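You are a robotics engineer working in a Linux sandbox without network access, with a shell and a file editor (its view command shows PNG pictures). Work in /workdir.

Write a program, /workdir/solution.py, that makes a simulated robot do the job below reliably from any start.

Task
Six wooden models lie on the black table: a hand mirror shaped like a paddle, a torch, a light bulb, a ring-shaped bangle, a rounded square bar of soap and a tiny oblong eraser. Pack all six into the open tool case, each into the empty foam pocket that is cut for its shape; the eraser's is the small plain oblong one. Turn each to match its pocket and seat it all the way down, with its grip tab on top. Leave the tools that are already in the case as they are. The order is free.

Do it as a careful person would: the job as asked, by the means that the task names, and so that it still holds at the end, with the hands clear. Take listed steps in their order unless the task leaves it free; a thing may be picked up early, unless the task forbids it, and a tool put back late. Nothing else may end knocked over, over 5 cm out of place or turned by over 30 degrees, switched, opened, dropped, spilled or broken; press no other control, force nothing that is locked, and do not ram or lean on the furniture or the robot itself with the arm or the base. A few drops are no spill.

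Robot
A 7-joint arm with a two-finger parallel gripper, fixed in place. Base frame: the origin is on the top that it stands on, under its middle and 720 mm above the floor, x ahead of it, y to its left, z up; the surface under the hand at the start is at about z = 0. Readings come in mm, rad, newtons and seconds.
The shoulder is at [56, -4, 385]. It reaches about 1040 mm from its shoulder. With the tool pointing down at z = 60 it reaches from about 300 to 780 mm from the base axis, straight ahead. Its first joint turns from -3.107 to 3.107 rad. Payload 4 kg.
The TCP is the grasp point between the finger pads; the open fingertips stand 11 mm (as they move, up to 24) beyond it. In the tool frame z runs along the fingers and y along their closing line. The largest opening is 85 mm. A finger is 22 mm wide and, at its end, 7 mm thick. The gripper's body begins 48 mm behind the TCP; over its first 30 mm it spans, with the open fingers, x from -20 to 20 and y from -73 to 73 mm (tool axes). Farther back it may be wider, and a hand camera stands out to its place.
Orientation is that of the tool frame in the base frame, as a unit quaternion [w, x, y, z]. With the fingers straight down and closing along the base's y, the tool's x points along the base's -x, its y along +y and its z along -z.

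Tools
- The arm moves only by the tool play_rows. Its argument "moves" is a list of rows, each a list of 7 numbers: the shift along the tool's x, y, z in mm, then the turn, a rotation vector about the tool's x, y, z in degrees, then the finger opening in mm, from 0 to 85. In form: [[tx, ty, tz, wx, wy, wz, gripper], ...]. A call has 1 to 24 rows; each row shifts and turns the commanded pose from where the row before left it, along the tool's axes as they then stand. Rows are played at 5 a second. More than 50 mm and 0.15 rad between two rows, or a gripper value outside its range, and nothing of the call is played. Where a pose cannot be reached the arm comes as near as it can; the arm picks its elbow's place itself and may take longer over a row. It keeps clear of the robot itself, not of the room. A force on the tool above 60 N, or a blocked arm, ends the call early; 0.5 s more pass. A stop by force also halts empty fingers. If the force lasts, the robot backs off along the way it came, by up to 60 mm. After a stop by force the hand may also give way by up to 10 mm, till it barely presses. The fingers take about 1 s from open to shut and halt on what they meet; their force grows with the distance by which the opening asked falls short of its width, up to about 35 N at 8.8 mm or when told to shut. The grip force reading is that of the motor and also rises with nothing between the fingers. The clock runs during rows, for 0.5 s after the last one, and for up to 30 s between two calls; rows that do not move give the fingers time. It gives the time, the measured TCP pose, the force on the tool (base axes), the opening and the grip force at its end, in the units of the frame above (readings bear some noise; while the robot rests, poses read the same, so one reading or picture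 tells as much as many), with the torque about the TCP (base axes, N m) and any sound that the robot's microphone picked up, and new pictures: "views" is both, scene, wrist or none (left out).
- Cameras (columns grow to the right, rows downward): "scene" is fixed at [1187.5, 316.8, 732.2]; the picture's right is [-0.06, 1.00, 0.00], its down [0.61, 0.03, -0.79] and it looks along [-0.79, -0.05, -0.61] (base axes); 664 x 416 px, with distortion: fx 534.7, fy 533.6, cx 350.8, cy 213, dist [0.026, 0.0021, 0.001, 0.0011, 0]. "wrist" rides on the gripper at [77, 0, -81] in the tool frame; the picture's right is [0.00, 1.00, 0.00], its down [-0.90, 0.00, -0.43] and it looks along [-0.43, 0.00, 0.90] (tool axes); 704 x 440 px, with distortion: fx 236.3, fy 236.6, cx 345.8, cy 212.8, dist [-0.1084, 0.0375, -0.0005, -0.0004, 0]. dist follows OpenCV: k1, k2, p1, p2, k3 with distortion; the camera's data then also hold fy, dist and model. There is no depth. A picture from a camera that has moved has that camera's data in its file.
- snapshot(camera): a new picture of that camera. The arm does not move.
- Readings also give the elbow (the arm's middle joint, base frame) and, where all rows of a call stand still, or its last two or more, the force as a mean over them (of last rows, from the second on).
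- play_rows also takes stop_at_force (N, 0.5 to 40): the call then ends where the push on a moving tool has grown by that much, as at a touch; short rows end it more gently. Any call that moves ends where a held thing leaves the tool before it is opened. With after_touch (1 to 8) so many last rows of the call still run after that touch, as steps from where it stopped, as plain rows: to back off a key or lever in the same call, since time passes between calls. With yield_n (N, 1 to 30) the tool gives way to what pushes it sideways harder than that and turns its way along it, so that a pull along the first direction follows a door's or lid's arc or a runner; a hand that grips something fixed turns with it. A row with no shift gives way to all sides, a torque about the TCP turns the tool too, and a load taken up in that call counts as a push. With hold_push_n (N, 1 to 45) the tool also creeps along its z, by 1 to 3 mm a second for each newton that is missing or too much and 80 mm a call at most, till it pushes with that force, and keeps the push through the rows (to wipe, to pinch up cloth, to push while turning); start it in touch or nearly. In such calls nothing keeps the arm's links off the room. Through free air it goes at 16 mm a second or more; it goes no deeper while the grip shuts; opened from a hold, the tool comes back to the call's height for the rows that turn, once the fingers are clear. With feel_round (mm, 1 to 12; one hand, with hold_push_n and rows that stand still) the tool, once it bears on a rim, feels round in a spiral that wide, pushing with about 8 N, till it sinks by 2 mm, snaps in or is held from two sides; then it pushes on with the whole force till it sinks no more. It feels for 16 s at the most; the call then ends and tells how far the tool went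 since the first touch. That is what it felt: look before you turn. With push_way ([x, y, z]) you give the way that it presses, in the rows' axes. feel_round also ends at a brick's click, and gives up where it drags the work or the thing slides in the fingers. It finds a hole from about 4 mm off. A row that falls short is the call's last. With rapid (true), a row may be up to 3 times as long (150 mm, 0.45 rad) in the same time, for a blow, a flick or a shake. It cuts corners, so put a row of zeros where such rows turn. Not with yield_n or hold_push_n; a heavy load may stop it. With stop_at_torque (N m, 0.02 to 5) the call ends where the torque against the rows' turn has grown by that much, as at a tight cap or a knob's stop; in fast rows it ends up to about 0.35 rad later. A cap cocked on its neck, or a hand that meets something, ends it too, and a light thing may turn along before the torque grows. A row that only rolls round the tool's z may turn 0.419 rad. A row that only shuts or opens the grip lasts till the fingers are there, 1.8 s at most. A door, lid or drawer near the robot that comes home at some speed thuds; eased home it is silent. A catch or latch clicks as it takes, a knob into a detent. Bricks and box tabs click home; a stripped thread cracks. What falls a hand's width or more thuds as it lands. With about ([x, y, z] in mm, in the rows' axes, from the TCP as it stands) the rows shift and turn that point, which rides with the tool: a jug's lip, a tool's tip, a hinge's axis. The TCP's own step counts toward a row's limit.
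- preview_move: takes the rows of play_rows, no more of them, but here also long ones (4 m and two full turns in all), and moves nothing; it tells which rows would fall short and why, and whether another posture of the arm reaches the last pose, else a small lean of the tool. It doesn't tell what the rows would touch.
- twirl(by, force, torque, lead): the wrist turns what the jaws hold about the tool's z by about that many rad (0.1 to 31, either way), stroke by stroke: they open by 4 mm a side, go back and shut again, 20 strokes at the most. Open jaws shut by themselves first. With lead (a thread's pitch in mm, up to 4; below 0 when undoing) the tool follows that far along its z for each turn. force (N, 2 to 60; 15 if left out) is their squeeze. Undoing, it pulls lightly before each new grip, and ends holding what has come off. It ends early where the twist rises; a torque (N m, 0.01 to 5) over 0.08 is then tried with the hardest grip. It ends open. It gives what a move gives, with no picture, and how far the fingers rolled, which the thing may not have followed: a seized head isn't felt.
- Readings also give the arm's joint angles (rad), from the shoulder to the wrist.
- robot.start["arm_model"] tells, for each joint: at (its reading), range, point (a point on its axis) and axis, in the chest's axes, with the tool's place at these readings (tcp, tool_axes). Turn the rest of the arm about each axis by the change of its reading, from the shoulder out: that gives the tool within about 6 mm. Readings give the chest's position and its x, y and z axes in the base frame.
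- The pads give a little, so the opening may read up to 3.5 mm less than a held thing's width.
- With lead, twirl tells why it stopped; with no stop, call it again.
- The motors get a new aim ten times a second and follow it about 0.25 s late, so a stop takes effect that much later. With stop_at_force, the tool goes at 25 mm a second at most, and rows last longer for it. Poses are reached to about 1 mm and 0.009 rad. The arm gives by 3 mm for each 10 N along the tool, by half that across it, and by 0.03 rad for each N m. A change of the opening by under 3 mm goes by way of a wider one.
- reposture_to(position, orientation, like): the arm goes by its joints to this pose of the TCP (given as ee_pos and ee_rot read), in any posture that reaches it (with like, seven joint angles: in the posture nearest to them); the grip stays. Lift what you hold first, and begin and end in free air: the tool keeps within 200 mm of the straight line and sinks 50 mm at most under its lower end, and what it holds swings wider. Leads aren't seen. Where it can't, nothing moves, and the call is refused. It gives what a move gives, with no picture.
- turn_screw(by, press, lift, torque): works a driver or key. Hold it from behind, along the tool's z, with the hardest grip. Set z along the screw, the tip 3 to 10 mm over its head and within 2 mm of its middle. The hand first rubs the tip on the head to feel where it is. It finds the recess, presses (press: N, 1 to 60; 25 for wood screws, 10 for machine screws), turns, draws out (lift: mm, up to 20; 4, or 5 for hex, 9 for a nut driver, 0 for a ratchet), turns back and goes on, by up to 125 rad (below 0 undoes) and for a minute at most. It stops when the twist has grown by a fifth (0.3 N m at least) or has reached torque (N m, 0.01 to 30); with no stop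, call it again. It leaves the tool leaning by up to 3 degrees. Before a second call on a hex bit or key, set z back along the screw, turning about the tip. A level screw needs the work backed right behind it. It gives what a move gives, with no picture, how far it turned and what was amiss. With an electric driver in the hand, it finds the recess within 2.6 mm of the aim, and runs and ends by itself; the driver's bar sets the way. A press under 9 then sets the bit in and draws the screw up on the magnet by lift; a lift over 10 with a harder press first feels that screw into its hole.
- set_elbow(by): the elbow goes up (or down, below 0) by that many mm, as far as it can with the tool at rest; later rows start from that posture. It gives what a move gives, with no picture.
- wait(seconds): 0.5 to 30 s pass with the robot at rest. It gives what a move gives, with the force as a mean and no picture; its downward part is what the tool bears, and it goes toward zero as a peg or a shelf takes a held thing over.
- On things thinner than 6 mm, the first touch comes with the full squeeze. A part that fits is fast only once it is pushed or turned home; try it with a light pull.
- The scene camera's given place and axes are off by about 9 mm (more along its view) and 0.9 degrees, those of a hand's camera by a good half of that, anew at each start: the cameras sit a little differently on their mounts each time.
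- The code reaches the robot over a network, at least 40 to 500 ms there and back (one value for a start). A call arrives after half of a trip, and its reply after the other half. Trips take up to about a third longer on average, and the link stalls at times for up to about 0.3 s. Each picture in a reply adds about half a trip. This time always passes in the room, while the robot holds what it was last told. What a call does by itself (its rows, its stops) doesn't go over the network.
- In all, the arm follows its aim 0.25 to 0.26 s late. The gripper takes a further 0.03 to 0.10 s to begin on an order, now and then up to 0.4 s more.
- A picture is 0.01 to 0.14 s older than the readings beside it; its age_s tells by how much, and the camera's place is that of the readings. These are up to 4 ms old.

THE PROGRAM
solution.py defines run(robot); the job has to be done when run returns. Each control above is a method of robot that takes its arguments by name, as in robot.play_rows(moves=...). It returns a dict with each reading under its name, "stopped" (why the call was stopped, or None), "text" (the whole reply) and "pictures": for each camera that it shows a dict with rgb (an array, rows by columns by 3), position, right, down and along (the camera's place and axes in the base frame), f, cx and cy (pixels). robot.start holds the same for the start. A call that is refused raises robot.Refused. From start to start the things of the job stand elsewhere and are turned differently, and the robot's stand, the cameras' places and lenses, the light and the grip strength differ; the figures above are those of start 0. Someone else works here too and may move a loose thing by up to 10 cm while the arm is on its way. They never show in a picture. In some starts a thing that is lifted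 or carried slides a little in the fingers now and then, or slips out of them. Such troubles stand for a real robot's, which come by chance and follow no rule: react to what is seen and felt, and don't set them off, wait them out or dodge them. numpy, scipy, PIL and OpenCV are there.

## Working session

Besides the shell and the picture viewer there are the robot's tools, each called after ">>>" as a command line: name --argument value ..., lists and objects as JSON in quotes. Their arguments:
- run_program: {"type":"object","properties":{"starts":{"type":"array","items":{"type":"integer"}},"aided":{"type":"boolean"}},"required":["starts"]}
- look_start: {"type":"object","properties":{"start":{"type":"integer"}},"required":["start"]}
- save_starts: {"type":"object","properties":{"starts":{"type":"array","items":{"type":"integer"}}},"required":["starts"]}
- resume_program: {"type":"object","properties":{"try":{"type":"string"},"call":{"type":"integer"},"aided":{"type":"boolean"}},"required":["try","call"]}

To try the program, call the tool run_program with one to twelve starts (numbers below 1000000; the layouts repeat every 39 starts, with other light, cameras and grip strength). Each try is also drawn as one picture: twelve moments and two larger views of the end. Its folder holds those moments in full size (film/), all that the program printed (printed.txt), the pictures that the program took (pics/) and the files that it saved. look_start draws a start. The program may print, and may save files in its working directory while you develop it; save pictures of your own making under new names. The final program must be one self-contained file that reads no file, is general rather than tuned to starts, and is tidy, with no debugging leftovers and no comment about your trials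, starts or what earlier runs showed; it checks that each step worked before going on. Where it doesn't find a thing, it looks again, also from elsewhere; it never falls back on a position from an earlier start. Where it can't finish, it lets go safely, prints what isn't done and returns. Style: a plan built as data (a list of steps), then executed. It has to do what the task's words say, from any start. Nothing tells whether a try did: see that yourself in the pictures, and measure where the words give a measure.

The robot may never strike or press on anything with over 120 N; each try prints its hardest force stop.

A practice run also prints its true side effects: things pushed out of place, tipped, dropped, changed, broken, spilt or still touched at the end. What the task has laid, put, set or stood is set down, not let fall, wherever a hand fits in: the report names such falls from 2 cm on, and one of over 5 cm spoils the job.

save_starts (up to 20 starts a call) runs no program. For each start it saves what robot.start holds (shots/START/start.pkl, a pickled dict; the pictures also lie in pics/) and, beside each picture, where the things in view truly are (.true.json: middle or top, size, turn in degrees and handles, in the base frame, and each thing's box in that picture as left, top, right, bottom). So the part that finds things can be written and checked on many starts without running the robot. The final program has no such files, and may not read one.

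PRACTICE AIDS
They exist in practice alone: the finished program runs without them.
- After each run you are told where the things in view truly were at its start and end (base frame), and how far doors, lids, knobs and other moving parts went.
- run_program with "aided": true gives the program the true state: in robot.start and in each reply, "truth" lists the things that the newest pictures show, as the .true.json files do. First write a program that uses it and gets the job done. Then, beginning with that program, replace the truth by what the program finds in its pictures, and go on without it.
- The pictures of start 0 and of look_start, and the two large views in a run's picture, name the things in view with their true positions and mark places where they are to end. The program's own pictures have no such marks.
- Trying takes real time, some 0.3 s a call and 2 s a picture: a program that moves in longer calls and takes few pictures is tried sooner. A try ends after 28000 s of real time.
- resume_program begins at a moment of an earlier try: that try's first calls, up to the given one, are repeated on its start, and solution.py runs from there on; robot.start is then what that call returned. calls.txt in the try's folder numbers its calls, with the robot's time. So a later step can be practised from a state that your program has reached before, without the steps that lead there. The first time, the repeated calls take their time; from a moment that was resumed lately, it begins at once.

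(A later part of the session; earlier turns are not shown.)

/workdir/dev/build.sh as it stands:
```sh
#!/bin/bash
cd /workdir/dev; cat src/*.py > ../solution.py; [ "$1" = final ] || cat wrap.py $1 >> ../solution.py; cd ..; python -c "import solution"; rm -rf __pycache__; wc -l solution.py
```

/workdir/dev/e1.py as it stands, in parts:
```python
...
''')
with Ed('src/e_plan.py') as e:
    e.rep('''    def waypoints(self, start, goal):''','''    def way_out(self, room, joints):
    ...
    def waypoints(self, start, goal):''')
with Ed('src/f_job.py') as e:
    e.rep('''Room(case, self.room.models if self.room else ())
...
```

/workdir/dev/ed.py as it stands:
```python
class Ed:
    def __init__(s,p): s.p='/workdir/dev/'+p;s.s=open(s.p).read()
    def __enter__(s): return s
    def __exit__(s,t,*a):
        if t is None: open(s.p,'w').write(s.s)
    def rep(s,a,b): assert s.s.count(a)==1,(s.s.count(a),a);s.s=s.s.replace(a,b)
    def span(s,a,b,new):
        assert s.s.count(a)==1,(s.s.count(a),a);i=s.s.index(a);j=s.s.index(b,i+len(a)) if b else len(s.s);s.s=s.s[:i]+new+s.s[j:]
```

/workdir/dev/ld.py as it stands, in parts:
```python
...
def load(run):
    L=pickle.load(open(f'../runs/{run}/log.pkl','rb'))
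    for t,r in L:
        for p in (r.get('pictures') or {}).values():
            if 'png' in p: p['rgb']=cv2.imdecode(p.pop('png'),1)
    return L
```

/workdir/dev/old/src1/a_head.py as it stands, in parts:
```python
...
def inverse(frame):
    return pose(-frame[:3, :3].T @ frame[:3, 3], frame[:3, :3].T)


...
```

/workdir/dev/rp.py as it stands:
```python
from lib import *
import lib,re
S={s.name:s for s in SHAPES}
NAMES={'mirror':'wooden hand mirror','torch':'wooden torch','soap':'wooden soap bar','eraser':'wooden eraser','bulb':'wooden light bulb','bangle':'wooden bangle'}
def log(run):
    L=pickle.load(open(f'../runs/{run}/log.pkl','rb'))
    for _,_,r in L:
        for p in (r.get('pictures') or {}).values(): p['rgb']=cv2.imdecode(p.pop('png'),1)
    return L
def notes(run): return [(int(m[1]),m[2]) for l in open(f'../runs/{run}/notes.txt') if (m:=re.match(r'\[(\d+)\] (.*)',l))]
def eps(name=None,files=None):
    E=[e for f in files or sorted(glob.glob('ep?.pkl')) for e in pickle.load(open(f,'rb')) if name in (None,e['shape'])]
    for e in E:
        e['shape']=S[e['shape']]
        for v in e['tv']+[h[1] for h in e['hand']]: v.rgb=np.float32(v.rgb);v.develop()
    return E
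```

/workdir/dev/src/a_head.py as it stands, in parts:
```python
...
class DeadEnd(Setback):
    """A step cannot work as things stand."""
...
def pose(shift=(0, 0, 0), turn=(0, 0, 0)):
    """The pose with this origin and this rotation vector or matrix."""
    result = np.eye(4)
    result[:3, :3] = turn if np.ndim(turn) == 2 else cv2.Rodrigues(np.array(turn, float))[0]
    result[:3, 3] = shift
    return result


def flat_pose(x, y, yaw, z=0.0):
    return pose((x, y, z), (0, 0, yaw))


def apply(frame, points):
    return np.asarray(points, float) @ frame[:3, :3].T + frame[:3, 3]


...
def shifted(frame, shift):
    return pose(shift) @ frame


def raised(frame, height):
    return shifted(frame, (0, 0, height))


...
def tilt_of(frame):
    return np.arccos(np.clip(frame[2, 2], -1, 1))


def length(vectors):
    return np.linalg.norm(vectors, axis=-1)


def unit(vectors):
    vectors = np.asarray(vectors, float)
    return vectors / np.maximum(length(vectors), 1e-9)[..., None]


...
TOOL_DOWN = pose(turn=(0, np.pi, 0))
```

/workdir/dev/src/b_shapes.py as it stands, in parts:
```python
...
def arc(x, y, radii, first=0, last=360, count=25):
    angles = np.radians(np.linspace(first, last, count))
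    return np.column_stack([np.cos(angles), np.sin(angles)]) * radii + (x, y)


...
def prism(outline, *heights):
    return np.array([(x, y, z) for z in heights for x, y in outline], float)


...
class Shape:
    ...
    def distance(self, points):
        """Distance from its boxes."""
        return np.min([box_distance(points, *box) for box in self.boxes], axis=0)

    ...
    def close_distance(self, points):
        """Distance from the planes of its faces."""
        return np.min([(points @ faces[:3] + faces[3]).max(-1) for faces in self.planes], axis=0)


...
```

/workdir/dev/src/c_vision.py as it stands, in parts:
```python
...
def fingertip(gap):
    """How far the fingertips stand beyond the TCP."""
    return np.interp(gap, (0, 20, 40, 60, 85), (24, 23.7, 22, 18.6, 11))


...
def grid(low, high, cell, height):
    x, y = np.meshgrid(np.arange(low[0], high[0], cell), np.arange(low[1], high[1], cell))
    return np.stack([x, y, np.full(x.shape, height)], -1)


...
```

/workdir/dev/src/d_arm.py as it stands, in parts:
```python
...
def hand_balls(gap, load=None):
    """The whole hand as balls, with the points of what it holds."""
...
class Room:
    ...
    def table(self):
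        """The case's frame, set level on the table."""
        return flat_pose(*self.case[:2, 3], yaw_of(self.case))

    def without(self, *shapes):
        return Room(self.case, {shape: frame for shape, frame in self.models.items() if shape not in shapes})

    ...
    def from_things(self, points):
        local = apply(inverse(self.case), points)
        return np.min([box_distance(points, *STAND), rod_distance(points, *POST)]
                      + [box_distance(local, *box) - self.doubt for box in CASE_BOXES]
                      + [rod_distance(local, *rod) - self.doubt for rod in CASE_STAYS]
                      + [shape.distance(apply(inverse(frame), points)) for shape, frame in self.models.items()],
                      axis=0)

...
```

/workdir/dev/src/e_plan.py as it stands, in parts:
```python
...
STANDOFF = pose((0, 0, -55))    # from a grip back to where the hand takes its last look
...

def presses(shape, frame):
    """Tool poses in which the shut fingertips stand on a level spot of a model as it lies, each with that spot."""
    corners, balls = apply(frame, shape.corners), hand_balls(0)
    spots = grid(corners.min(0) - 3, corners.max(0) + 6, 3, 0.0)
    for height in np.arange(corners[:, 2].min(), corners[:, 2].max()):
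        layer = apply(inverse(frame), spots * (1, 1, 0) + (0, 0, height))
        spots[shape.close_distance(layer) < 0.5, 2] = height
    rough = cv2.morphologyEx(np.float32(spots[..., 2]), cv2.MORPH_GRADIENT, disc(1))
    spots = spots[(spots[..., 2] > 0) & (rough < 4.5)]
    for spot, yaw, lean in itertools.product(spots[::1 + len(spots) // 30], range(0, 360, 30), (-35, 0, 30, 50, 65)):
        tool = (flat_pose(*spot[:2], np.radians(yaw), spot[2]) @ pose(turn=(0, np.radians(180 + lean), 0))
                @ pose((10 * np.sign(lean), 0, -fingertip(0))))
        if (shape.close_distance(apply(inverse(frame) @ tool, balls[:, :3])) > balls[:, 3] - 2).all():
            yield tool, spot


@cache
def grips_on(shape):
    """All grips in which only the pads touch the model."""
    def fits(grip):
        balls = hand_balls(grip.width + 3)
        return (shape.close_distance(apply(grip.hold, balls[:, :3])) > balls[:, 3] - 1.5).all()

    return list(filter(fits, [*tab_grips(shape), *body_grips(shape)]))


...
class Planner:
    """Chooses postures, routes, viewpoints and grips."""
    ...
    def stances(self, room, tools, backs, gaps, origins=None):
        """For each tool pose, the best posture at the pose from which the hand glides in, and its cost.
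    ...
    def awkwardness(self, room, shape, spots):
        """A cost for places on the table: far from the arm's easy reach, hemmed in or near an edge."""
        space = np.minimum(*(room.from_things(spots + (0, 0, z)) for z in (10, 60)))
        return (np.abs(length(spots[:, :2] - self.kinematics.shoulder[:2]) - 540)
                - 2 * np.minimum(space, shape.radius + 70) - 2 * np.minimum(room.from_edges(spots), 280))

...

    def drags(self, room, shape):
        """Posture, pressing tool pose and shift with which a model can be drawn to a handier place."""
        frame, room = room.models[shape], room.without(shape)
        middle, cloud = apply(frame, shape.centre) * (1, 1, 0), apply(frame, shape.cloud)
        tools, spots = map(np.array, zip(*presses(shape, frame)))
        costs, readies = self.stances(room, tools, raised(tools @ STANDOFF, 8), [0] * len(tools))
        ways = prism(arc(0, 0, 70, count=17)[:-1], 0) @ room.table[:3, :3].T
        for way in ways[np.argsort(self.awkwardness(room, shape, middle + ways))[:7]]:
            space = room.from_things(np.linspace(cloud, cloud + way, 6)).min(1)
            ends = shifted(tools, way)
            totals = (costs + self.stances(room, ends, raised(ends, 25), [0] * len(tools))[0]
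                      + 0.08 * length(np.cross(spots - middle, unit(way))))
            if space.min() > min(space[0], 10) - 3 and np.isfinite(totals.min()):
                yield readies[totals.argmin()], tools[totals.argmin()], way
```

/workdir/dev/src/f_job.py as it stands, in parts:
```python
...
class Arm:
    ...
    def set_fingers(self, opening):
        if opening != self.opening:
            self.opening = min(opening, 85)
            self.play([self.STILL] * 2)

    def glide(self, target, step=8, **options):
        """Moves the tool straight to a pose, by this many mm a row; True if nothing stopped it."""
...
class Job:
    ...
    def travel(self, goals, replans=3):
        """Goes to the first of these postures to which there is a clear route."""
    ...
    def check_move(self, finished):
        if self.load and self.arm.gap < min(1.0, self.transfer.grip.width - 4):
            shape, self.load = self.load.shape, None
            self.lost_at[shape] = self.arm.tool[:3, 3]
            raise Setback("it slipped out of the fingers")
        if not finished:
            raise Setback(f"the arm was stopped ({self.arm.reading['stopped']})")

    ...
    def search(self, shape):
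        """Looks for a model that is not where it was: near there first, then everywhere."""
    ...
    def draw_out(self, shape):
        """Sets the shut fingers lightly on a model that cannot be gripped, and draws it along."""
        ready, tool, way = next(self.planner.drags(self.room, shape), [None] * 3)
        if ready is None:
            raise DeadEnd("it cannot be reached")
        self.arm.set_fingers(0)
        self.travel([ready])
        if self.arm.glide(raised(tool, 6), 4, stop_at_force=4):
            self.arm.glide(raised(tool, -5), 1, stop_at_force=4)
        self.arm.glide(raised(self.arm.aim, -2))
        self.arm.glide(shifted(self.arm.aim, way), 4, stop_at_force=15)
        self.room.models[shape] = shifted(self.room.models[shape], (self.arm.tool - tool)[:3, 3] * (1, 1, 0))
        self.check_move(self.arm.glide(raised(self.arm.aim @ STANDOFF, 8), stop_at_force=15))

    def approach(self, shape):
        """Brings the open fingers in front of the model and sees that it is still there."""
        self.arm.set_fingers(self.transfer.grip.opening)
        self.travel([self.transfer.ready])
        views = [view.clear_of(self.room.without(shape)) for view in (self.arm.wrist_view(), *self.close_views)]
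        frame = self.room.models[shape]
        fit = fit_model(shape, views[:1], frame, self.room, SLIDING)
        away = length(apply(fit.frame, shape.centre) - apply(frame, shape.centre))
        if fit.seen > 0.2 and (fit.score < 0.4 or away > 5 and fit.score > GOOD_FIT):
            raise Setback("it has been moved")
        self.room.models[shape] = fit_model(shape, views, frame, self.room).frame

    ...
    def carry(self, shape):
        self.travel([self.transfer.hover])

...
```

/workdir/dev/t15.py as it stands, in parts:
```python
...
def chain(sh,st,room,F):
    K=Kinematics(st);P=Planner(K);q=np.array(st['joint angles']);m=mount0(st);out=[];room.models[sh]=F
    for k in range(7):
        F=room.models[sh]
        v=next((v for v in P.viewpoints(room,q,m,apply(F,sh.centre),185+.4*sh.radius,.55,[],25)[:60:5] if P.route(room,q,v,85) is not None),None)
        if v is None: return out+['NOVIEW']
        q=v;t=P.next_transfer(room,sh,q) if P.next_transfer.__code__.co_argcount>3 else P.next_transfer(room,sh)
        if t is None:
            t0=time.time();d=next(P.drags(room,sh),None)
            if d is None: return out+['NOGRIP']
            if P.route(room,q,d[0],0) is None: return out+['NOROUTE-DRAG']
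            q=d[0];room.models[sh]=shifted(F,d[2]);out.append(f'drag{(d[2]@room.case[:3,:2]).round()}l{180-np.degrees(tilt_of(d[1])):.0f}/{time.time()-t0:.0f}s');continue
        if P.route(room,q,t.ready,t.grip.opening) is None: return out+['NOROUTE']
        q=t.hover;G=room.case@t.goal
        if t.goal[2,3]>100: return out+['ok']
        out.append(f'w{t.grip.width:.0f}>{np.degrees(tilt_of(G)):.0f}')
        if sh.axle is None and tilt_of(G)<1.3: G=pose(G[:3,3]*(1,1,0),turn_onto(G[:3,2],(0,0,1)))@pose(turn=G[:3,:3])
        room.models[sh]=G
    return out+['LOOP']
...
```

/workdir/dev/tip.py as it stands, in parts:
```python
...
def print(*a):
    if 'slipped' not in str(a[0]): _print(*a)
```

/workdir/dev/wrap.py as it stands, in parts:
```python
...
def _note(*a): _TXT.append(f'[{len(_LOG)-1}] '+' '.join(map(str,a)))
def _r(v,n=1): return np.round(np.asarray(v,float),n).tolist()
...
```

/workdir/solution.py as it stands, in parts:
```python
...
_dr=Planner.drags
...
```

```bash
cd /workdir/dev; cat > dg.py <<'E'
"""outcome of drags"""
import sys,glob,re,ast,numpy as np
for d in sorted(glob.glob(f'../runs/{sys.argv[1]}*')):
    last=None;cur=None;print(d[8:])
    for l in open(d+'/notes.txt'):
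        if 'DRAG' in l: cur=l.strip().replace('.0','').replace(',','').replace('DRAG ','');F=[]
        elif cur and 'stopped' in l: F.append(re.search(r'F (\[.*?\])',l)[1].replace(',',''))
        m=re.search(r'inspect .*tilt [\d.]+/(\d+) true (\[.*?\])',l)
        if m:
            p=np.array(ast.literal_eval(m[2]))
            if cur: print(' ',cur,'moved',(p-last).astype(int),'tilt',m[1],len(F),'stops');cur=None
            last=p
E
python dg.py 019
```

```text
019_start1580
  [39] bulb way [-27 65 0] lean 35 at [21 9 35] moved [-12  11  -3] tilt 28 1 stops
  [63] bulb way [-27 65 0] lean 50 at [-13 -34 45] moved [-30  58   0] tilt 28 1 stops
  [115] torch way [49 -50 0] lean 65 at [21 -4 46] moved [0 0 0] tilt 0 1 stops
  [132] torch way [49 -50 0] lean 50 at [18 -5 44] moved [3 2 0] tilt 0 1 stops
  [184] mirror way [-27 65 0] lean 35 at [12 32 19] moved [-26  62   0] tilt 0 1 stops
  [198] mirror way [-27 65 0] lean 50 at [59 -26 21] moved [-23  67   0] tilt 0 1 stops
  [251] soap way [-0 -70 0] lean 50 at [-20 -5 30] moved [ -3 -46   0] tilt 0 0 stops
  [270] soap way [-27 -65 0] lean 50 at [21 -6 30] moved [ -4 -12   0] tilt 0 0 stops
  [319] bangle way [70 -0 0] lean 35 at [6 27 18] moved [9 0 0] tilt 0 1 stops
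  [337] bangle way [70 -0 0] lean 50 at [3 28 20] moved [17 -1  0] tilt 0 1 stops
  [388] eraser way [-27 -65 0] lean 50 at [2 -12 18] moved [-5 11  0] tilt 0 0 stops
  [407] eraser way [-27 -65 0] lean 50 at [16 -9 18] moved [-14  -3   0] tilt 0 1 stops
019_start85
  [64] bulb way [-65 27 0] lean 0 at [28 12 14] moved [-66  24   0] tilt 72 1 stops
  [89] bulb way [-27 65 0] lean 50 at [30 14 31] moved [-16  51  -6] tilt 97 1 stops
  [187] torch way [-65 27 0] lean 30 at [-37 10 37] moved [0 0 0] tilt 0 1 stops
  [204] torch way [-65 27 0] lean 50 at [-40 10 40] moved [-2  0  0] tilt 0 1 stops
  [254] mirror way [-27 65 0] lean 0 at [93 -11 13] moved [-23  54   0] tilt 0 1 stops
  [269] mirror way [-65 -27 0] lean 50 at [43 36 21] moved [-65 -40   0] tilt 0 1 stops
  [322] soap way [-27 -65 0] lean 50 at [15 17 30] moved [-15 -66   0] tilt 0 1 stops
  [337] soap way [-27 -65 0] lean 50 at [-22 -24 30] moved [-31 -69   0] tilt 0 0 stops
  [388] bangle way [65 -27 0] lean 30 at [-37 7 17] moved [ 26 -10   0] tilt 0 1 stops
  [404] bangle way [50 -49 0] lean 50 at [-31 22 20] moved [ 35 -34   0] tilt 0 1 stops
  [456] eraser way [-27 -65 0] lean 30 at [12 0 15] moved [-1  2  0] tilt 0 1 stops
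  [475] eraser way [-27 -65 0] lean 50 at [15 12 18] moved [  6 -10   0] tilt 0 1 stops
```

```bash
cd /workdir/dev; export OMP_NUM_THREADS=1 OPENBLAS_NUM_THREADS=1; cat > t22.py <<'E'
from rp import *
import sys
for run in sys.argv[1:]:
    L=pickle.load(open(f'../runs/{run}/log.pkl','rb'));N=notes(run)
    for k,(i,t) in enumerate(N):
        if t.startswith('DRAG'):
            j=next(a for a,u in N[k:] if 'SETBACK' in u)
            print(t.split()[1],*[f"z{L[a][2]['ee_pos'][2]:.1f} F{np.round(L[a][2]['wrist_force']).astype(int)}" for a in range(j-3,j)])
E
python t22.py 019_start85 019_start1580
```

```text
bulb z53.3 F[0 0 0] z53.1 F[1 0 4] z53.3 F[ 2 -1  5]
bulb z51.3 F[0 0 0] z51.2 F[-1  0  4] z48.9 F[ 0 -1  1]
torch z67.8 F[-2 -1  0] z67.7 F[0 0 2] z67.1 F[0 0 0]
torch z56.5 F[0 0 0] z56.1 F[1 0 4] z55.2 F[ 0 -1  1]
mirror z38.9 F[0 0 1] z38.8 F[-1 -2  3] z38.8 F[ 0 -1  4]
mirror z38.7 F[0 0 1] z38.7 F[-2 -1  4] z38.9 F[2 0 3]
soap z55.5 F[0 0 2] z54.8 F[-1  0  2] z53.6 F[0 0 1]
soap z41.7 F[ 0 -1  2] z41.6 F[0 0 4] z41.7 F[0 1 4]
bangle z38.0 F[0 0 1] z38.0 F[ 0 -1  4] z36.5 F[0 0 0]
bangle z35.7 F[1 0 1] z35.6 F[ 0 -1  3] z33.8 F[0 1 0]
eraser z50.7 F[1 0 0] z50.3 F[0 0 2] z50.1 F[0 0 0]
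eraser z47.6 F[0 0 0] z47.5 F[0 0 4] z45.2 F[0 0 0]
bulb z57.3 F[0 0 0] z56.9 F[0 0 5] z55.5 F[0 1 0]
bulb z72.5 F[1 0 1] z72.2 F[ 0 -1  4] z71.0 F[ 0 -1  1]
torch z55.0 F[ 1 -1  0] z55.0 F[ 0 -1  3] z53.6 F[ 0 -1  0]
torch z58.2 F[0 0 1] z58.4 F[ 0 -1  3] z55.3 F[ 0 -1  0]
mirror z40.6 F[0 0 0] z40.6 F[-2 -2  5] z40.5 F[ 1 -2  5]
mirror z38.7 F[0 0 1] z38.7 F[ 0 -1  3] z38.7 F[-1  0  4]
soap z41.7 F[-1  0  2] z41.5 F[0 1 5] z37.4 F[ 0  0 -1]
soap z41.3 F[ 0 -1  3] z41.2 F[0 0 5] z37.4 F[0 1 0]
bangle z37.8 F[0 1 1] z37.8 F[ 0 -1  4] z35.2 F[0 0 0]
bangle z35.6 F[-1  1  1] z35.6 F[0 0 4] z33.6 F[ 0 -1  0]
eraser z27.8 F[0 0 0] z25.5 F[ 0 -1  0] z25.8 F[0 0 0]
eraser z47.7 F[0 0 3] z47.6 F[0 0 5] z44.7 F[0 0 0]
```

```bash
cd /workdir/dev; export OMP_NUM_THREADS=1 OPENBLAS_NUM_THREADS=1; cat > t22.py <<'E'
from ed import Ed
with Ed('src/e_plan.py') as e:
    e.span('''def presses(shape, frame):''','''@cache
def grips_on''','''def hooks(shape, frame, way):
    """Tool poses with the shut fingertips just behind a part of a model that is to go this way, and their costs."""
    def space(tools):
        return (shape.close_distance(carry(inverse(frame) @ tools, balls[:, :3])) - balls[:, 3]).min(1)

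    corners, balls, step = apply(frame, shape.corners), hand_balls(0), 15 * unit(way)
    low, high = corners.min(0), corners.max(0)
    spots = np.vstack([grid(low - 15, high + 15, 4, z) for z in np.arange(low[2] + 7, high[2], 4)])
    now, later = (shape.close_distance(apply(inverse(frame), points)) for points in (spots, spots + step))
    spots = spots[(now > 6) & (later < 1)]
    spots = spots[::1 + len(spots) // 40]
    turns = np.array([pose(turn=(0, 0, yaw)) @ pose(turn=(0, lean, 0)) @ TOOL_DOWN
                      @ pose((7 * np.sign(lean), 0, 4 - fingertip(0)))
                      for yaw in np.radians(np.arange(0, 360, 30)) for lean in np.radians((-35, 0, 30, 50, 65))])
    tools = np.vstack([shifted(turns, spot) for spot in spots])
    levers = np.repeat(length(np.cross(spots - apply(frame, shape.centre), unit(way))), len(turns))
    good = (space(tools) > 1) & (space(shifted(tools, step)) < -2.5)
    return tools[good], 0.1 * levers[good]


''')
    e.span('''    def drags(self, room, shape):''',None,'''    def drags(self, room, shape):
        """Posture, tool pose and shift with which shut fingers can draw a model to a handier place."""
        frame, room = room.models[shape], room.without(shape)
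        middle, cloud = apply(frame, shape.centre) * (1, 1, 0), apply(frame, shape.cloud)
        ways = prism(arc(0, 0, 70, count=17)[:-1], 0) @ room.table[:3, :3].T
        for way in ways[np.argsort(self.awkwardness(room, shape, middle + ways))[:8]]:
            space = room.from_things(np.linspace(cloud, cloud + way, 6)).min(1)
            tools, costs = hooks(shape, frame, way)
            if len(tools) and space.min() > min(space[0], 10) - 6:
                (before, readies), (after, _) = (self.stances(room, ends, ends @ STANDOFF, [0] * len(tools))
                                                 for ends in (tools, shifted(tools, way)))
                costs = costs + before + after
                if np.isfinite(costs.min()):
                    yield readies[costs.argmin()], tools[costs.argmin()], way
''')
with Ed('src/f_job.py') as e:
    e.span('''        """Sets the shut fingers lightly''','''    def approach''','''        """Hooks the shut fingers behind a model that cannot be gripped, and draws it along."""
        ready, tool, way = next(self.planner.drags(self.room, shape), [None] * 3)
        if ready is None:
            raise DeadEnd("it cannot be reached")
        self.arm.set_fingers(0)
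        self.travel([ready])
        self.arm.glide(tool, 4, stop_at_force=5)
        self.arm.glide(shifted(self.arm.aim, way), 4, stop_at_force=12)
        self.room.models[shape] = shifted(self.room.models[shape], (self.arm.tool - tool)[:3, 3] * (1, 1, 0))
        self.check_move(self.arm.glide(self.arm.aim @ STANDOFF, stop_at_force=15))

''')
E
python t22.py
sed -i 's/for k in range(7):/for k in range(5):/' t15.py
( (python t15.py torch 14,30,41,49,57,66,87,95; python t15.py soap 80, ;python t15.py bangle 29,45,49) > o1.txt 2>&1 & (python t15.py mirror 15,18,32,35,37,49) > o2.txt 2>&1; wait); cat o1.txt o2.txt
```

```text
   torch 14 s16 [155. 301.] table t117 y171 NOGRIP
   torch 30 s10 [ 58. 270.] table t117 y134 drag[-65.  27.]l35/2s w33>117 w33>80 ok
   torch 41 s24 [189. 300.] table t117 y177 NOGRIP
   torch 49 s26 [151. 274.] table t117 y90 NOGRIP
   torch 57 s23 [156. 277.] table t117 y52 drag[-65. -27.]l50/1s NOGRIP
   torch 66 s26 [249. 337.] table t117 y-168 NOGRIP
   torch 87 s13 [219. 661.] table t117 y-65 drag[-49. -49.]l50/1s w33>80 ok
   torch 95 s0 [-61. 257.] table t117 y40 drag[65. 27.]l65/1s drag[65. 27.]l50/1s drag[-70.   0.]l35/1s drag[70.  0.]l50/0s drag[-70.   0.]l35/0s LOOP
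torch [6 0 0 1 1] 18.8s
   soap 80 s26 [ 23. 280.] table t0 y45 NOGRIP
soap [1] 5.2s
   bangle 29 s23 [-224.  250.] table t164 y-174 drag[-27.  65.]l50/2s w8>164 w68>63 ok
   bangle 45 s1 [-172.  243.] table t0 y15 NOGRIP
   bangle 49 s7 [-232.  246.] table t0 y-102 NOGRIP
bangle [2 0 0 0 1] 6.2s
   mirror 15 s22 [177. 287.] table t0 y47 drag[-65. -27.]l35/5s NOGRIP
   mirror 18 s8 [158. 270.] table t0 y66 drag[-27.  65.]l50/1s ok
   mirror 32 s10 [113. 279.] table t0 y87 drag[49. 49.]l50/4s drag[-49.  49.]l35/1s ok
   mirror 35 s8 [ 83. -46.] foam t154 y173 drag[-49.  49.]l50/1s w13>29 ok
   mirror 37 s23 [ 28. 306.] table t154 y158 drag[-27.  65.]l35/0s w69>154 w18>154 w13>29 ok
   mirror 49 s2 [ 12. 244.] table t0 y35 drag[ 27. -65.]l50/3s NOGRIP
mirror [2 0 1 2 0 1] 36.6s
```

```bash
cd /workdir/dev; export OMP_NUM_THREADS=1 OPENBLAS_NUM_THREADS=1; cat > t22.py <<'E'
from ed import Ed
with Ed('src/e_plan.py') as e:
    e.span('''def hooks(shape, frame, way):''','''@cache
def grips_on''','''def touches(shape, frame, way):
    """Tool poses in which shut fingers take a model along this way, and their costs.

    At best the fingertips stand behind a part of it; else they press lightly on its top.
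    """
    def space(tools):
        return (shape.close_distance(carry(inverse(frame) @ tools, balls[:, :3])) - balls[:, 3]).min(1)

    corners, balls, step = apply(frame, shape.corners), hand_balls(0), 8 * unit(way)
    low, high = corners.min(0), corners.max(0)
    spots = np.vstack([grid(low - 9, high + 9, 3, z) for z in np.arange(low[2] + 7, high[2] + 7, 3)])
    now, later = (shape.close_distance(apply(inverse(frame), spots + shift)) for shift in (0, step - (0, 0, 5)))
    spots = np.random.default_rng(0).permutation(spots[(now > 5) & (now < 8) & (later < now - 4)])[:50]
    leans = [(0, lean, 0) for lean in (-35, 0, 30, 50, 65, 75)] + [(lean, 0, 0) for lean in (-55, 55)]
    turns = np.array([flat_pose(0, 0, yaw) @ pose(turn=lean) @ TOOL_DOWN
                      @ pose((7 * np.sign(lean[1]), 4 * np.sign(lean[0]), 4 - fingertip(0)))
                      for yaw in np.radians(np.arange(0, 360, 30)) for lean in np.radians(leans)])
    spots = np.repeat(spots, len(turns), 0)
    tools = np.array([shifted(turn, spot) for spot, turn in zip(spots, itertools.cycle(turns))])
    before, after = space(tools), space(shifted(tools, step))
    good = (before > 0.5) & ((after < -2) | (space(raised(tools, -5)) < before - 4))
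    tools[:, 2, 3] -= (before + 4) * (after > -2)
    costs = 0.1 * length(np.cross(spots - apply(frame, shape.centre), unit(way))) + 0.6 * (after - before)
    return tools[good], costs[good]


''')
    e.rep("hooks(shape, frame, way)","touches(shape, frame, way)")
with Ed('src/f_job.py') as e:
    e.rep("Hooks the shut fingers behind a model that cannot be gripped, and draws it along.","Draws a model that cannot be gripped along with the shut fingers.")
    e.rep("glide(tool, 4, stop_at_force=5)","glide(tool, 4, stop_at_force=15)")
E
python t22.py
( (python t15.py torch 14,30,41,49,57,66,87,95; python t15.py soap 80, ;python t15.py bangle 29,45,49) > o1.txt 2>&1 & (python t15.py mirror 15,18,32,35,37,49) > o2.txt 2>&1; wait); cat o1.txt o2.txt
```

```text
   torch 14 s16 [155. 301.] table t117 y171 drag[-70.   0.]l35/2s drag[-65.  27.]l35/2s w33>80 ok
   torch 30 s10 [ 58. 270.] table t117 y134 drag[-27.  65.]l65/2s w33>80 ok
   torch 41 s24 [189. 300.] table t117 y177 drag[-49.  49.]l55/2s w33>117 w33>80 w50>0 ok
   torch 49 s26 [151. 274.] table t117 y90 drag[49. 49.]l30/5s w33>80 w50>0 ok
   torch 57 s23 [156. 277.] table t117 y52 drag[-65. -27.]l55/4s drag[-65.  27.]l35/2s drag[-65.  27.]l35/1s w33>117 w33>80 LOOP
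   torch 66 s26 [249. 337.] table t117 y-168 NOGRIP
   torch 87 s13 [219. 661.] table t117 y-65 drag[-49. -49.]l50/2s w33>80 ok
   torch 95 s0 [-61. 257.] table t117 y40 drag[65. 27.]l65/2s drag[65. 27.]l50/3s drag[-70.   0.]l35/2s drag[70.  0.]l50/2s drag[-70.   0.]l35/1s LOOP
torch [3 0 0 2 2 1] 21.9s
   soap 80 s26 [ 23. 280.] table t0 y45 drag[-65.  27.]l35/5s ok
soap [0 0 1] 7.8s
   bangle 29 s23 [-224.  250.] table t164 y-174 drag[-27.  65.]l50/6s w8>164 w68>63 ok
   bangle 45 s1 [-172.  243.] table t0 y15 NOGRIP
   bangle 49 s7 [-232.  246.] table t0 y-102 drag[49. 49.]l50/6s ok
bangle [1 0 1 0 1] 14.1s
   mirror 15 s22 [177. 287.] table t0 y47 drag[-27.  65.]l35/3s drag[-27.  65.]l50/2s ok
   mirror 18 s8 [158. 270.] table t0 y66 drag[-27.  65.]l50/3s ok
   mirror 32 s10 [113. 279.] table t0 y87 drag[-27.  65.]l35/3s drag[-27.  65.]l30/2s ok
   mirror 35 s8 [ 83. -46.] foam t154 y173 drag[-49.  49.]l50/2s w13>29 ok
   mirror 37 s23 [ 28. 306.] table t154 y158 drag[-27.  65.]l35/2s w69>154 w18>154 w13>29 ok
   mirror 49 s2 [ 12. 244.] table t0 y35 drag[27. 65.]l50/2s ok
mirror [0 0 2 3 0 1] 58.8s
```

```bash
cd /workdir/dev; cat > drag.py <<'E'

# harness: every model is first pushed up to the case
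_tr=Planner.transfers;_dr=Planner.drags;_N={};_PUSH={}
def _push(P,room,shape):
    frame,room=room.models[shape],room.without(shape)
    y=apply(inverse(room.case)@frame,shape.centre)[1];want={'bulb':305,'torch':300,'mirror':285,'soap':280,'bangle':262,'eraser':275}[shape.name]
    if y<want+10 or _N[shape]>5: return None
    for turn in (0,.3,-.3,.6,-.6):
        way=room.table[:3,:3]@np.array([np.tan(turn),-1,0])*min(y-want+3,150)
        cloud=apply(frame,shape.cloud)
        if min([o.distance(apply(inverse(f),np.linspace(cloud,cloud+way,9))).min() for o,f in room.models.items()])<5: continue
        tools,costs=touches(shape,frame,way)
        (a,r),(b,_)=(P.stances(room,e,e@STANDOFF,[0]*len(tools)) for e in (tools,shifted(tools,way)))
        costs=costs+a+b
        if np.isfinite(costs.min()): return r[costs.argmin()],tools[costs.argmin()],way
def _t(P,room,shape,failed=()):
    _N[shape]=_N.get(shape,0)+1
    _PUSH[shape]=_push(P,room,shape)
    if _PUSH[shape] is None: _N[shape]=99;_note('LIES',_r(apply(inverse(room.case)@room.models[shape],shape.centre),0))
    return iter(()) if _PUSH[shape] else _tr(P,room,shape,failed)
Planner.transfers=_t
def _d(P,room,shape):
    for r,t,w in [_PUSH[shape]] if _PUSH[shape] else _dr(P,room,shape):
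        b=hand_balls(0);s=(shape.close_distance(apply(inverse(room.models[shape])@t,b[:,:3]))-b[:,3]).min()
        _note('DRAG',shape.name,'in' if _PUSH[shape] else 'OUT','press' if s<0 else 'hook',_r(w[:2],0),'lean',round(180-np.degrees(tilt_of(t))));yield r,t,w
Planner.drags=_d
print=lambda *a:None
E
./build.sh drag.py
```

```text
1973 solution.py
```

>>> run_program --starts '[1183,1587]' --aided true

```text
start 1183: the program ran to its end; ended at 1580 s after 645 calls; force stops 0; side effects: none; picture: runs/020_start1183/film.png
truly, at the start (base frame, mm): wooden hand mirror middle [667.0, 348.0, 18.0], turned -45.0 degrees; mirror pocket top [494.0, -96.0, 189.0], turned 0.0 degrees; wooden bangle middle [18.0, 467.0, 16.0], turned 146.0 degrees; bangle pocket top [486.0, -2.0, 191.0], turned 60.0 degrees; wooden eraser middle [273.0, 470.0, 16.0], turned 164.0 degrees; eraser pocket top [404.0, -47.0, 193.0], turned -90.0 degrees; wooden soap bar middle [334.0, 609.0, 20.0], turned -89.0 degrees; soap pocket top [580.0, -1.0, 185.0], turned -90.0 degrees; wooden light bulb middle [292.0, 396.0, 38.0], turned 9.0 degrees; bulb pocket top [571.0, 79.0, 165.0], turned -128.0 degrees; wooden torch middle [677.0, 662.0, 29.0], turned -118.0 degrees; torch pocket top [642.0, 156.0, 173.0], turned 180.0 degrees; near case latch middle [333.0, 276.0, 168.0], turned to 176.0 degrees (shut 0.0, open 176.0); wooden screwdriver middle [376.0, 155.0, 205.0], turned 180.0 degrees; large wooden spanner middle [388.0, 82.0, 211.0], turned 1.0 degrees
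truly, at the end (base frame, mm): wooden hand mirror middle [494.0, -97.0, 207.0], turned 0.0 degrees; mirror pocket top [494.0, -96.0, 189.0], turned 0.0 degrees; wooden bangle middle [486.0, -2.0, 207.0], turned 60.0 degrees; bangle pocket top [486.0, -2.0, 191.0], turned 60.0 degrees; wooden eraser middle [404.0, -46.0, 208.0], turned 91.0 degrees; eraser pocket top [404.0, -47.0, 193.0], turned -90.0 degrees; wooden soap bar middle [580.0, -1.0, 204.0], turned -90.0 degrees; soap pocket top [580.0, -1.0, 185.0], turned -90.0 degrees; wooden light bulb middle [573.0, 78.0, 203.0], turned -128.0 degrees; bulb pocket top [571.0, 79.0, 165.0], turned -128.0 degrees; wooden torch middle [643.0, 155.0, 201.0], turned 180.0 degrees; torch pocket top [642.0, 156.0, 173.0], turned 180.0 degrees; wooden screwdriver middle [376.0, 155.0, 205.0], turned 180.0 degrees; large wooden spanner middle [388.0, 82.0, 211.0], turned 1.0 degrees; near case latch middle [333.0, 276.0, 168.0], turned to 176.0 degrees (shut 0.0, open 176.0); far case latch middle [693.0, 276.0, 168.0], turned to 176.0 degrees (shut 0.0, open 176.0)
truly, parts that move: near case latch turns from 0 (shut) to 176 (open) degrees: 176 at the start, 176 to 176 on the way, 176 at the end; far case latch turns from 0 (shut) to 176 (open) degrees: 176 at the start, 176 to 176 on the way, 176 at the end; near stay arm turns from -4 (shut) to 175 (open) degrees: -0 at the start, -0 to -0 on the way, -0 at the end

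start 1587: the program ran to its end; ended at 2076 s after 657 calls; force stops 0; side effects: none; picture: runs/020_start1587/film.png
truly, at the start (base frame, mm): wooden hand mirror middle [608.0, 304.0, 18.0], turned -61.0 degrees; mirror pocket top [494.0, -147.0, 189.0], turned 0.0 degrees; wooden bangle middle [296.0, 495.0, 16.0], turned 119.0 degrees; bangle pocket top [486.0, -52.0, 191.0], turned 60.0 degrees; wooden eraser middle [200.0, 348.0, 16.0], turned -130.0 degrees; eraser pocket top [404.0, -97.0, 193.0], turned -90.0 degrees; wooden soap bar middle [229.0, 637.0, 20.0], turned 76.0 degrees; soap pocket top [580.0, -51.0, 185.0], turned -90.0 degrees; wooden light bulb middle [295.0, 342.0, 38.0], turned 35.0 degrees; wooden torch middle [490.0, 566.0, 29.0], turned -55.0 degrees; torch pocket top [642.0, 106.0, 173.0], turned 180.0 degrees; near case latch middle [333.0, 226.0, 168.0], turned to 176.0 degrees (shut 0.0, open 176.0); wooden screwdriver middle [376.0, 105.0, 205.0], turned 180.0 degrees; large wooden spanner middle [388.0, 32.0, 211.0], turned 1.0 degrees
truly, at the end (base frame, mm): wooden hand mirror middle [493.0, -148.0, 207.0], turned 0.0 degrees; mirror pocket top [494.0, -147.0, 189.0], turned 0.0 degrees; wooden bangle middle [343.0, 191.0, 16.0], turned 130.0 degrees; bangle pocket top [486.0, -52.0, 191.0], turned 60.0 degrees; wooden eraser middle [403.0, -97.0, 208.0], turned 90.0 degrees; eraser pocket top [404.0, -97.0, 193.0], turned -90.0 degrees; wooden soap bar middle [580.0, -51.0, 204.0], turned 90.0 degrees; soap pocket top [580.0, -51.0, 185.0], turned -90.0 degrees; wooden light bulb middle [572.0, 28.0, 203.0], turned -128.0 degrees; bulb pocket top [571.0, 29.0, 165.0], turned -128.0 degrees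; wooden torch middle [641.0, 106.0, 201.0], turned -180.0 degrees; torch pocket top [642.0, 106.0, 173.0], turned 180.0 degrees; wooden screwdriver middle [376.0, 105.0, 205.0], turned 180.0 degrees; large wooden spanner middle [388.0, 32.0, 211.0], turned 1.0 degrees; near case latch middle [333.0, 226.0, 168.0], turned to 176.0 degrees (shut 0.0, open 176.0); far case latch middle [693.0, 226.0, 168.0], turned to 176.0 degrees (shut 0.0, open 176.0)
truly, parts that move: near case latch turns from 0 (shut) to 176 (open) degrees: 176 at the start, 176 to 176 on the way, 176 at the end; far case latch turns from 0 (shut) to 176 (open) degrees: 176 at the start, 176 to 176 on the way, 176 at the end; near stay arm turns from -4 (shut) to 175 (open) degrees: -0 at the start, -0 to -0 on the way, -0 at the end; red sunglasses right temple turns from 88 (shut) to 0 (open) degrees: 0 at the start, 0 to 0 on the way, 0 at the end; far stay arm turns from -4 (shut) to 175 (open) degrees: -0 at the start, -0 to -0 on the way, -0 at the end; tool case lid turns from 0 (shut) to 94 (open) degrees: 93.9 at the start, 93.9 to 93.9 on the way, 93.9 at the end; near stay link turns from 0 (shut) to 178 (open) degrees: -0 at the start, -0 to -0 on the way, -0 at the end
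```

```bash
cd /workdir/dev; python dg.py 020; python an.py 020 | sed -E 's/[0-9]+:SETB choose_grip it had to be drawn int \|//g; s/  +/ /g'; grep -h LIES ../runs/020*/notes.txt | tr '\n' ' ' | sed 's/\.0//g; s/LIES//g; s/,//g'
```

```text
020_start1183
  [42] bulb in hook [0 -110] lean 35 moved [ 21 -43 -11] tilt 72 0 stops
  [64] bulb in hook [0 -81] lean 65 moved [ 30 -31 -10] tilt 110 0 stops
  [84] bulb in hook [0 -41] lean 0 moved [ -2 -34   0] tilt 110 0 stops
  [208] torch in hook [1 -150] lean 35 moved [  4 -65   0] tilt 0 0 stops
  [289] mirror in press [0 -35] lean 50 moved [  5 -28   0] tilt 0 0 stops
  [366] soap in hook [1 -150] lean 35 moved [  34 -131    0] tilt 0 0 stops
  [381] soap in hook [1 -150] lean 30 moved [   3 -151    0] tilt 0 0 stops
  [395] soap in hook [0 -50] lean 35 moved [ -1 -42   0] tilt 0 0 stops
  [480] bangle in hook [1 -150] lean 30 moved [   1 -124    0] tilt 0 1 stops
  [499] bangle in hook [0 -88] lean 35 moved [  0 -87   0] tilt 0 0 stops
  [548] eraser in hook [1 -150] lean 50 moved [  14 -155    0] tilt 0 0 stops
  [566] eraser in hook [0 -43] lean 50 moved [  1 -43   0] tilt 0 0 stops
020_start1587
  [37] bulb in hook [0 -85] lean 50 moved [ 14 -51   0] tilt 2 0 stops
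  [53] bulb in hook [0 -32] lean 35 moved [  1 -27   0] tilt 2 0 stops
  [139] mirror in press [0 -35] lean 35 moved [  5 -26   0] tilt 0 1 stops
  [193] soap in hook [-46 -150] lean 0 moved [ -3 -71   0] tilt 0 0 stops
  [206] soap in hook [-102 -150] lean 30 moved [-74 -43   0] tilt 0 0 stops
  [226] soap in hook [-46 -150] lean 0 moved [ -30 -145    0] tilt 0 0 stops
  [245] soap in hook [0 -150] lean 50 moved [ 35 -76   0] tilt 0 0 stops
  [304] bangle in hook [1 -150] lean 50 moved [  7 -11   0] tilt 0 0 stops
  [322] bangle in hook [1 -150] lean 30 moved [  2 -89   0] tilt 0 1 stops
  [336] bangle in hook [1 -150] lean 50 moved [  32 -120    0] tilt 0 0 stops
  [358] bangle in hook [0 -68] lean 50 moved [  5 -69   0] tilt 0 0 stops
  [471] eraser in hook [1 -128] lean 35 moved [  -4 -105    0] tilt 0 1 stops
  [489] eraser in hook [0 -22] lean 35 moved [-2 -1  0] tilt 0 1 stops
  [506] eraser in hook [0 -22] lean 50 moved [-6 -8  0] tilt 0 0 stops
  [523] eraser in hook [0 -14] lean 50 moved [0 1 0] tilt 0 1 stops
  [535] eraser in hook [0 -14] lean 50 moved [0 0 0] tilt 0 1 stops
020_start1183 64:lies 72 | 84:lies 110 | 111:lies 110 | 111:stage bulb w56 l10 >109 | 142:lies 110 | 142:stage bulb w26 l82 >28 | 176:lies 29 | 225:stage torch w7 l45 >0 | 301:stage mirror w18 l-5 >0 | 411:stage soap w7 l55 >0 | 578:stage eraser w5 l55 >0 | 586:SLIP
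020_start1587 373:stage bangle w7 l55 >0 | 380:SLIP | 464:SETB search it is nowhere to be seen | 654:SETB search it is nowhere to be seen
[111]  [-215 312 25] [142]  [-79 401 25] [176]  [-81 403 26] [225]  [181 578 23] [255]  [-80 400 23] [301]  [202 289 7] [333]  [-40 441 7] [411]  [-128 286 12] [444]  [-81 401 12] [515]  [-478 260 8] [578]  [-210 272 8] [604]  [-208 284 8] [71]  [-187 305 27] [105]  [4 602 23] [156]  [135 291 6] [265]  [-341 353 11] [373]  [-155 258 7] [547]  [-311 286 7] 
```

```bash
cd /workdir/dev; ls; wc -l src/*; cat build.sh; ls ../runs | tail -20
```

```text
an.py
ba.py
ba_004_start27.pkl
ba_004_start3.pkl
build.sh
cal
cases
chk.py
cs.py
dg.py
drag.py
drop.py
e1.py
e2.py
ed.py
env.py
env2.py
ep.py
ep1.pkl
ep2.pkl
ep3.pkl
exp2.py
explib.py
hyp_ep1.pkl
hyp_ep2.pkl
hyp_ep3.pkl
ld.py
lib.py
m1.png
m2.png
mont.py
nt.sh
o1.txt
o2.txt
objv.py
old
ortho.png
ortho.py
pairs.pkl
probe.py
roll.py
rp.py
sh.py
shapefit.py
sl.py
src
t1.py
t10.py
t11.py
t12.py
t13.py
t14.py
t15.py
t16.py
t17.py
t18.py
t19.py
t2.py
t20.py
t21.py
t22.py
t23.py
t24.py
t25.py
t26.py
t27.py
t28.py
t3.py
t4.py
t5.py
t6.py
t7.py
t8.py
t9.py
tab.py
tip.py
wrap.py
  108 src/a_head.py
  222 src/b_shapes.py
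  462 src/c_vision.py
  243 src/d_arm.py
  387 src/e_plan.py
  452 src/f_job.py
 1874 total
#!/bin/bash
cd /workdir/dev; cat src/*.py > ../solution.py; [ "$1" = final ] || cat wrap.py $1 >> ../solution.py; cd ..; python -c "import solution"; rm -rf __pycache__; wc -l solution.py
017_start1181
017_start1182
017_start1183
017_start1184
018_start1175
018_start1575
018_start1577
018_start1578
018_start1579
018_start1580
018_start1581
018_start1582
018_start1583
018_start1585
018_start1586
018_start1587
019_start1580
019_start85
020_start1183
020_start1587
```

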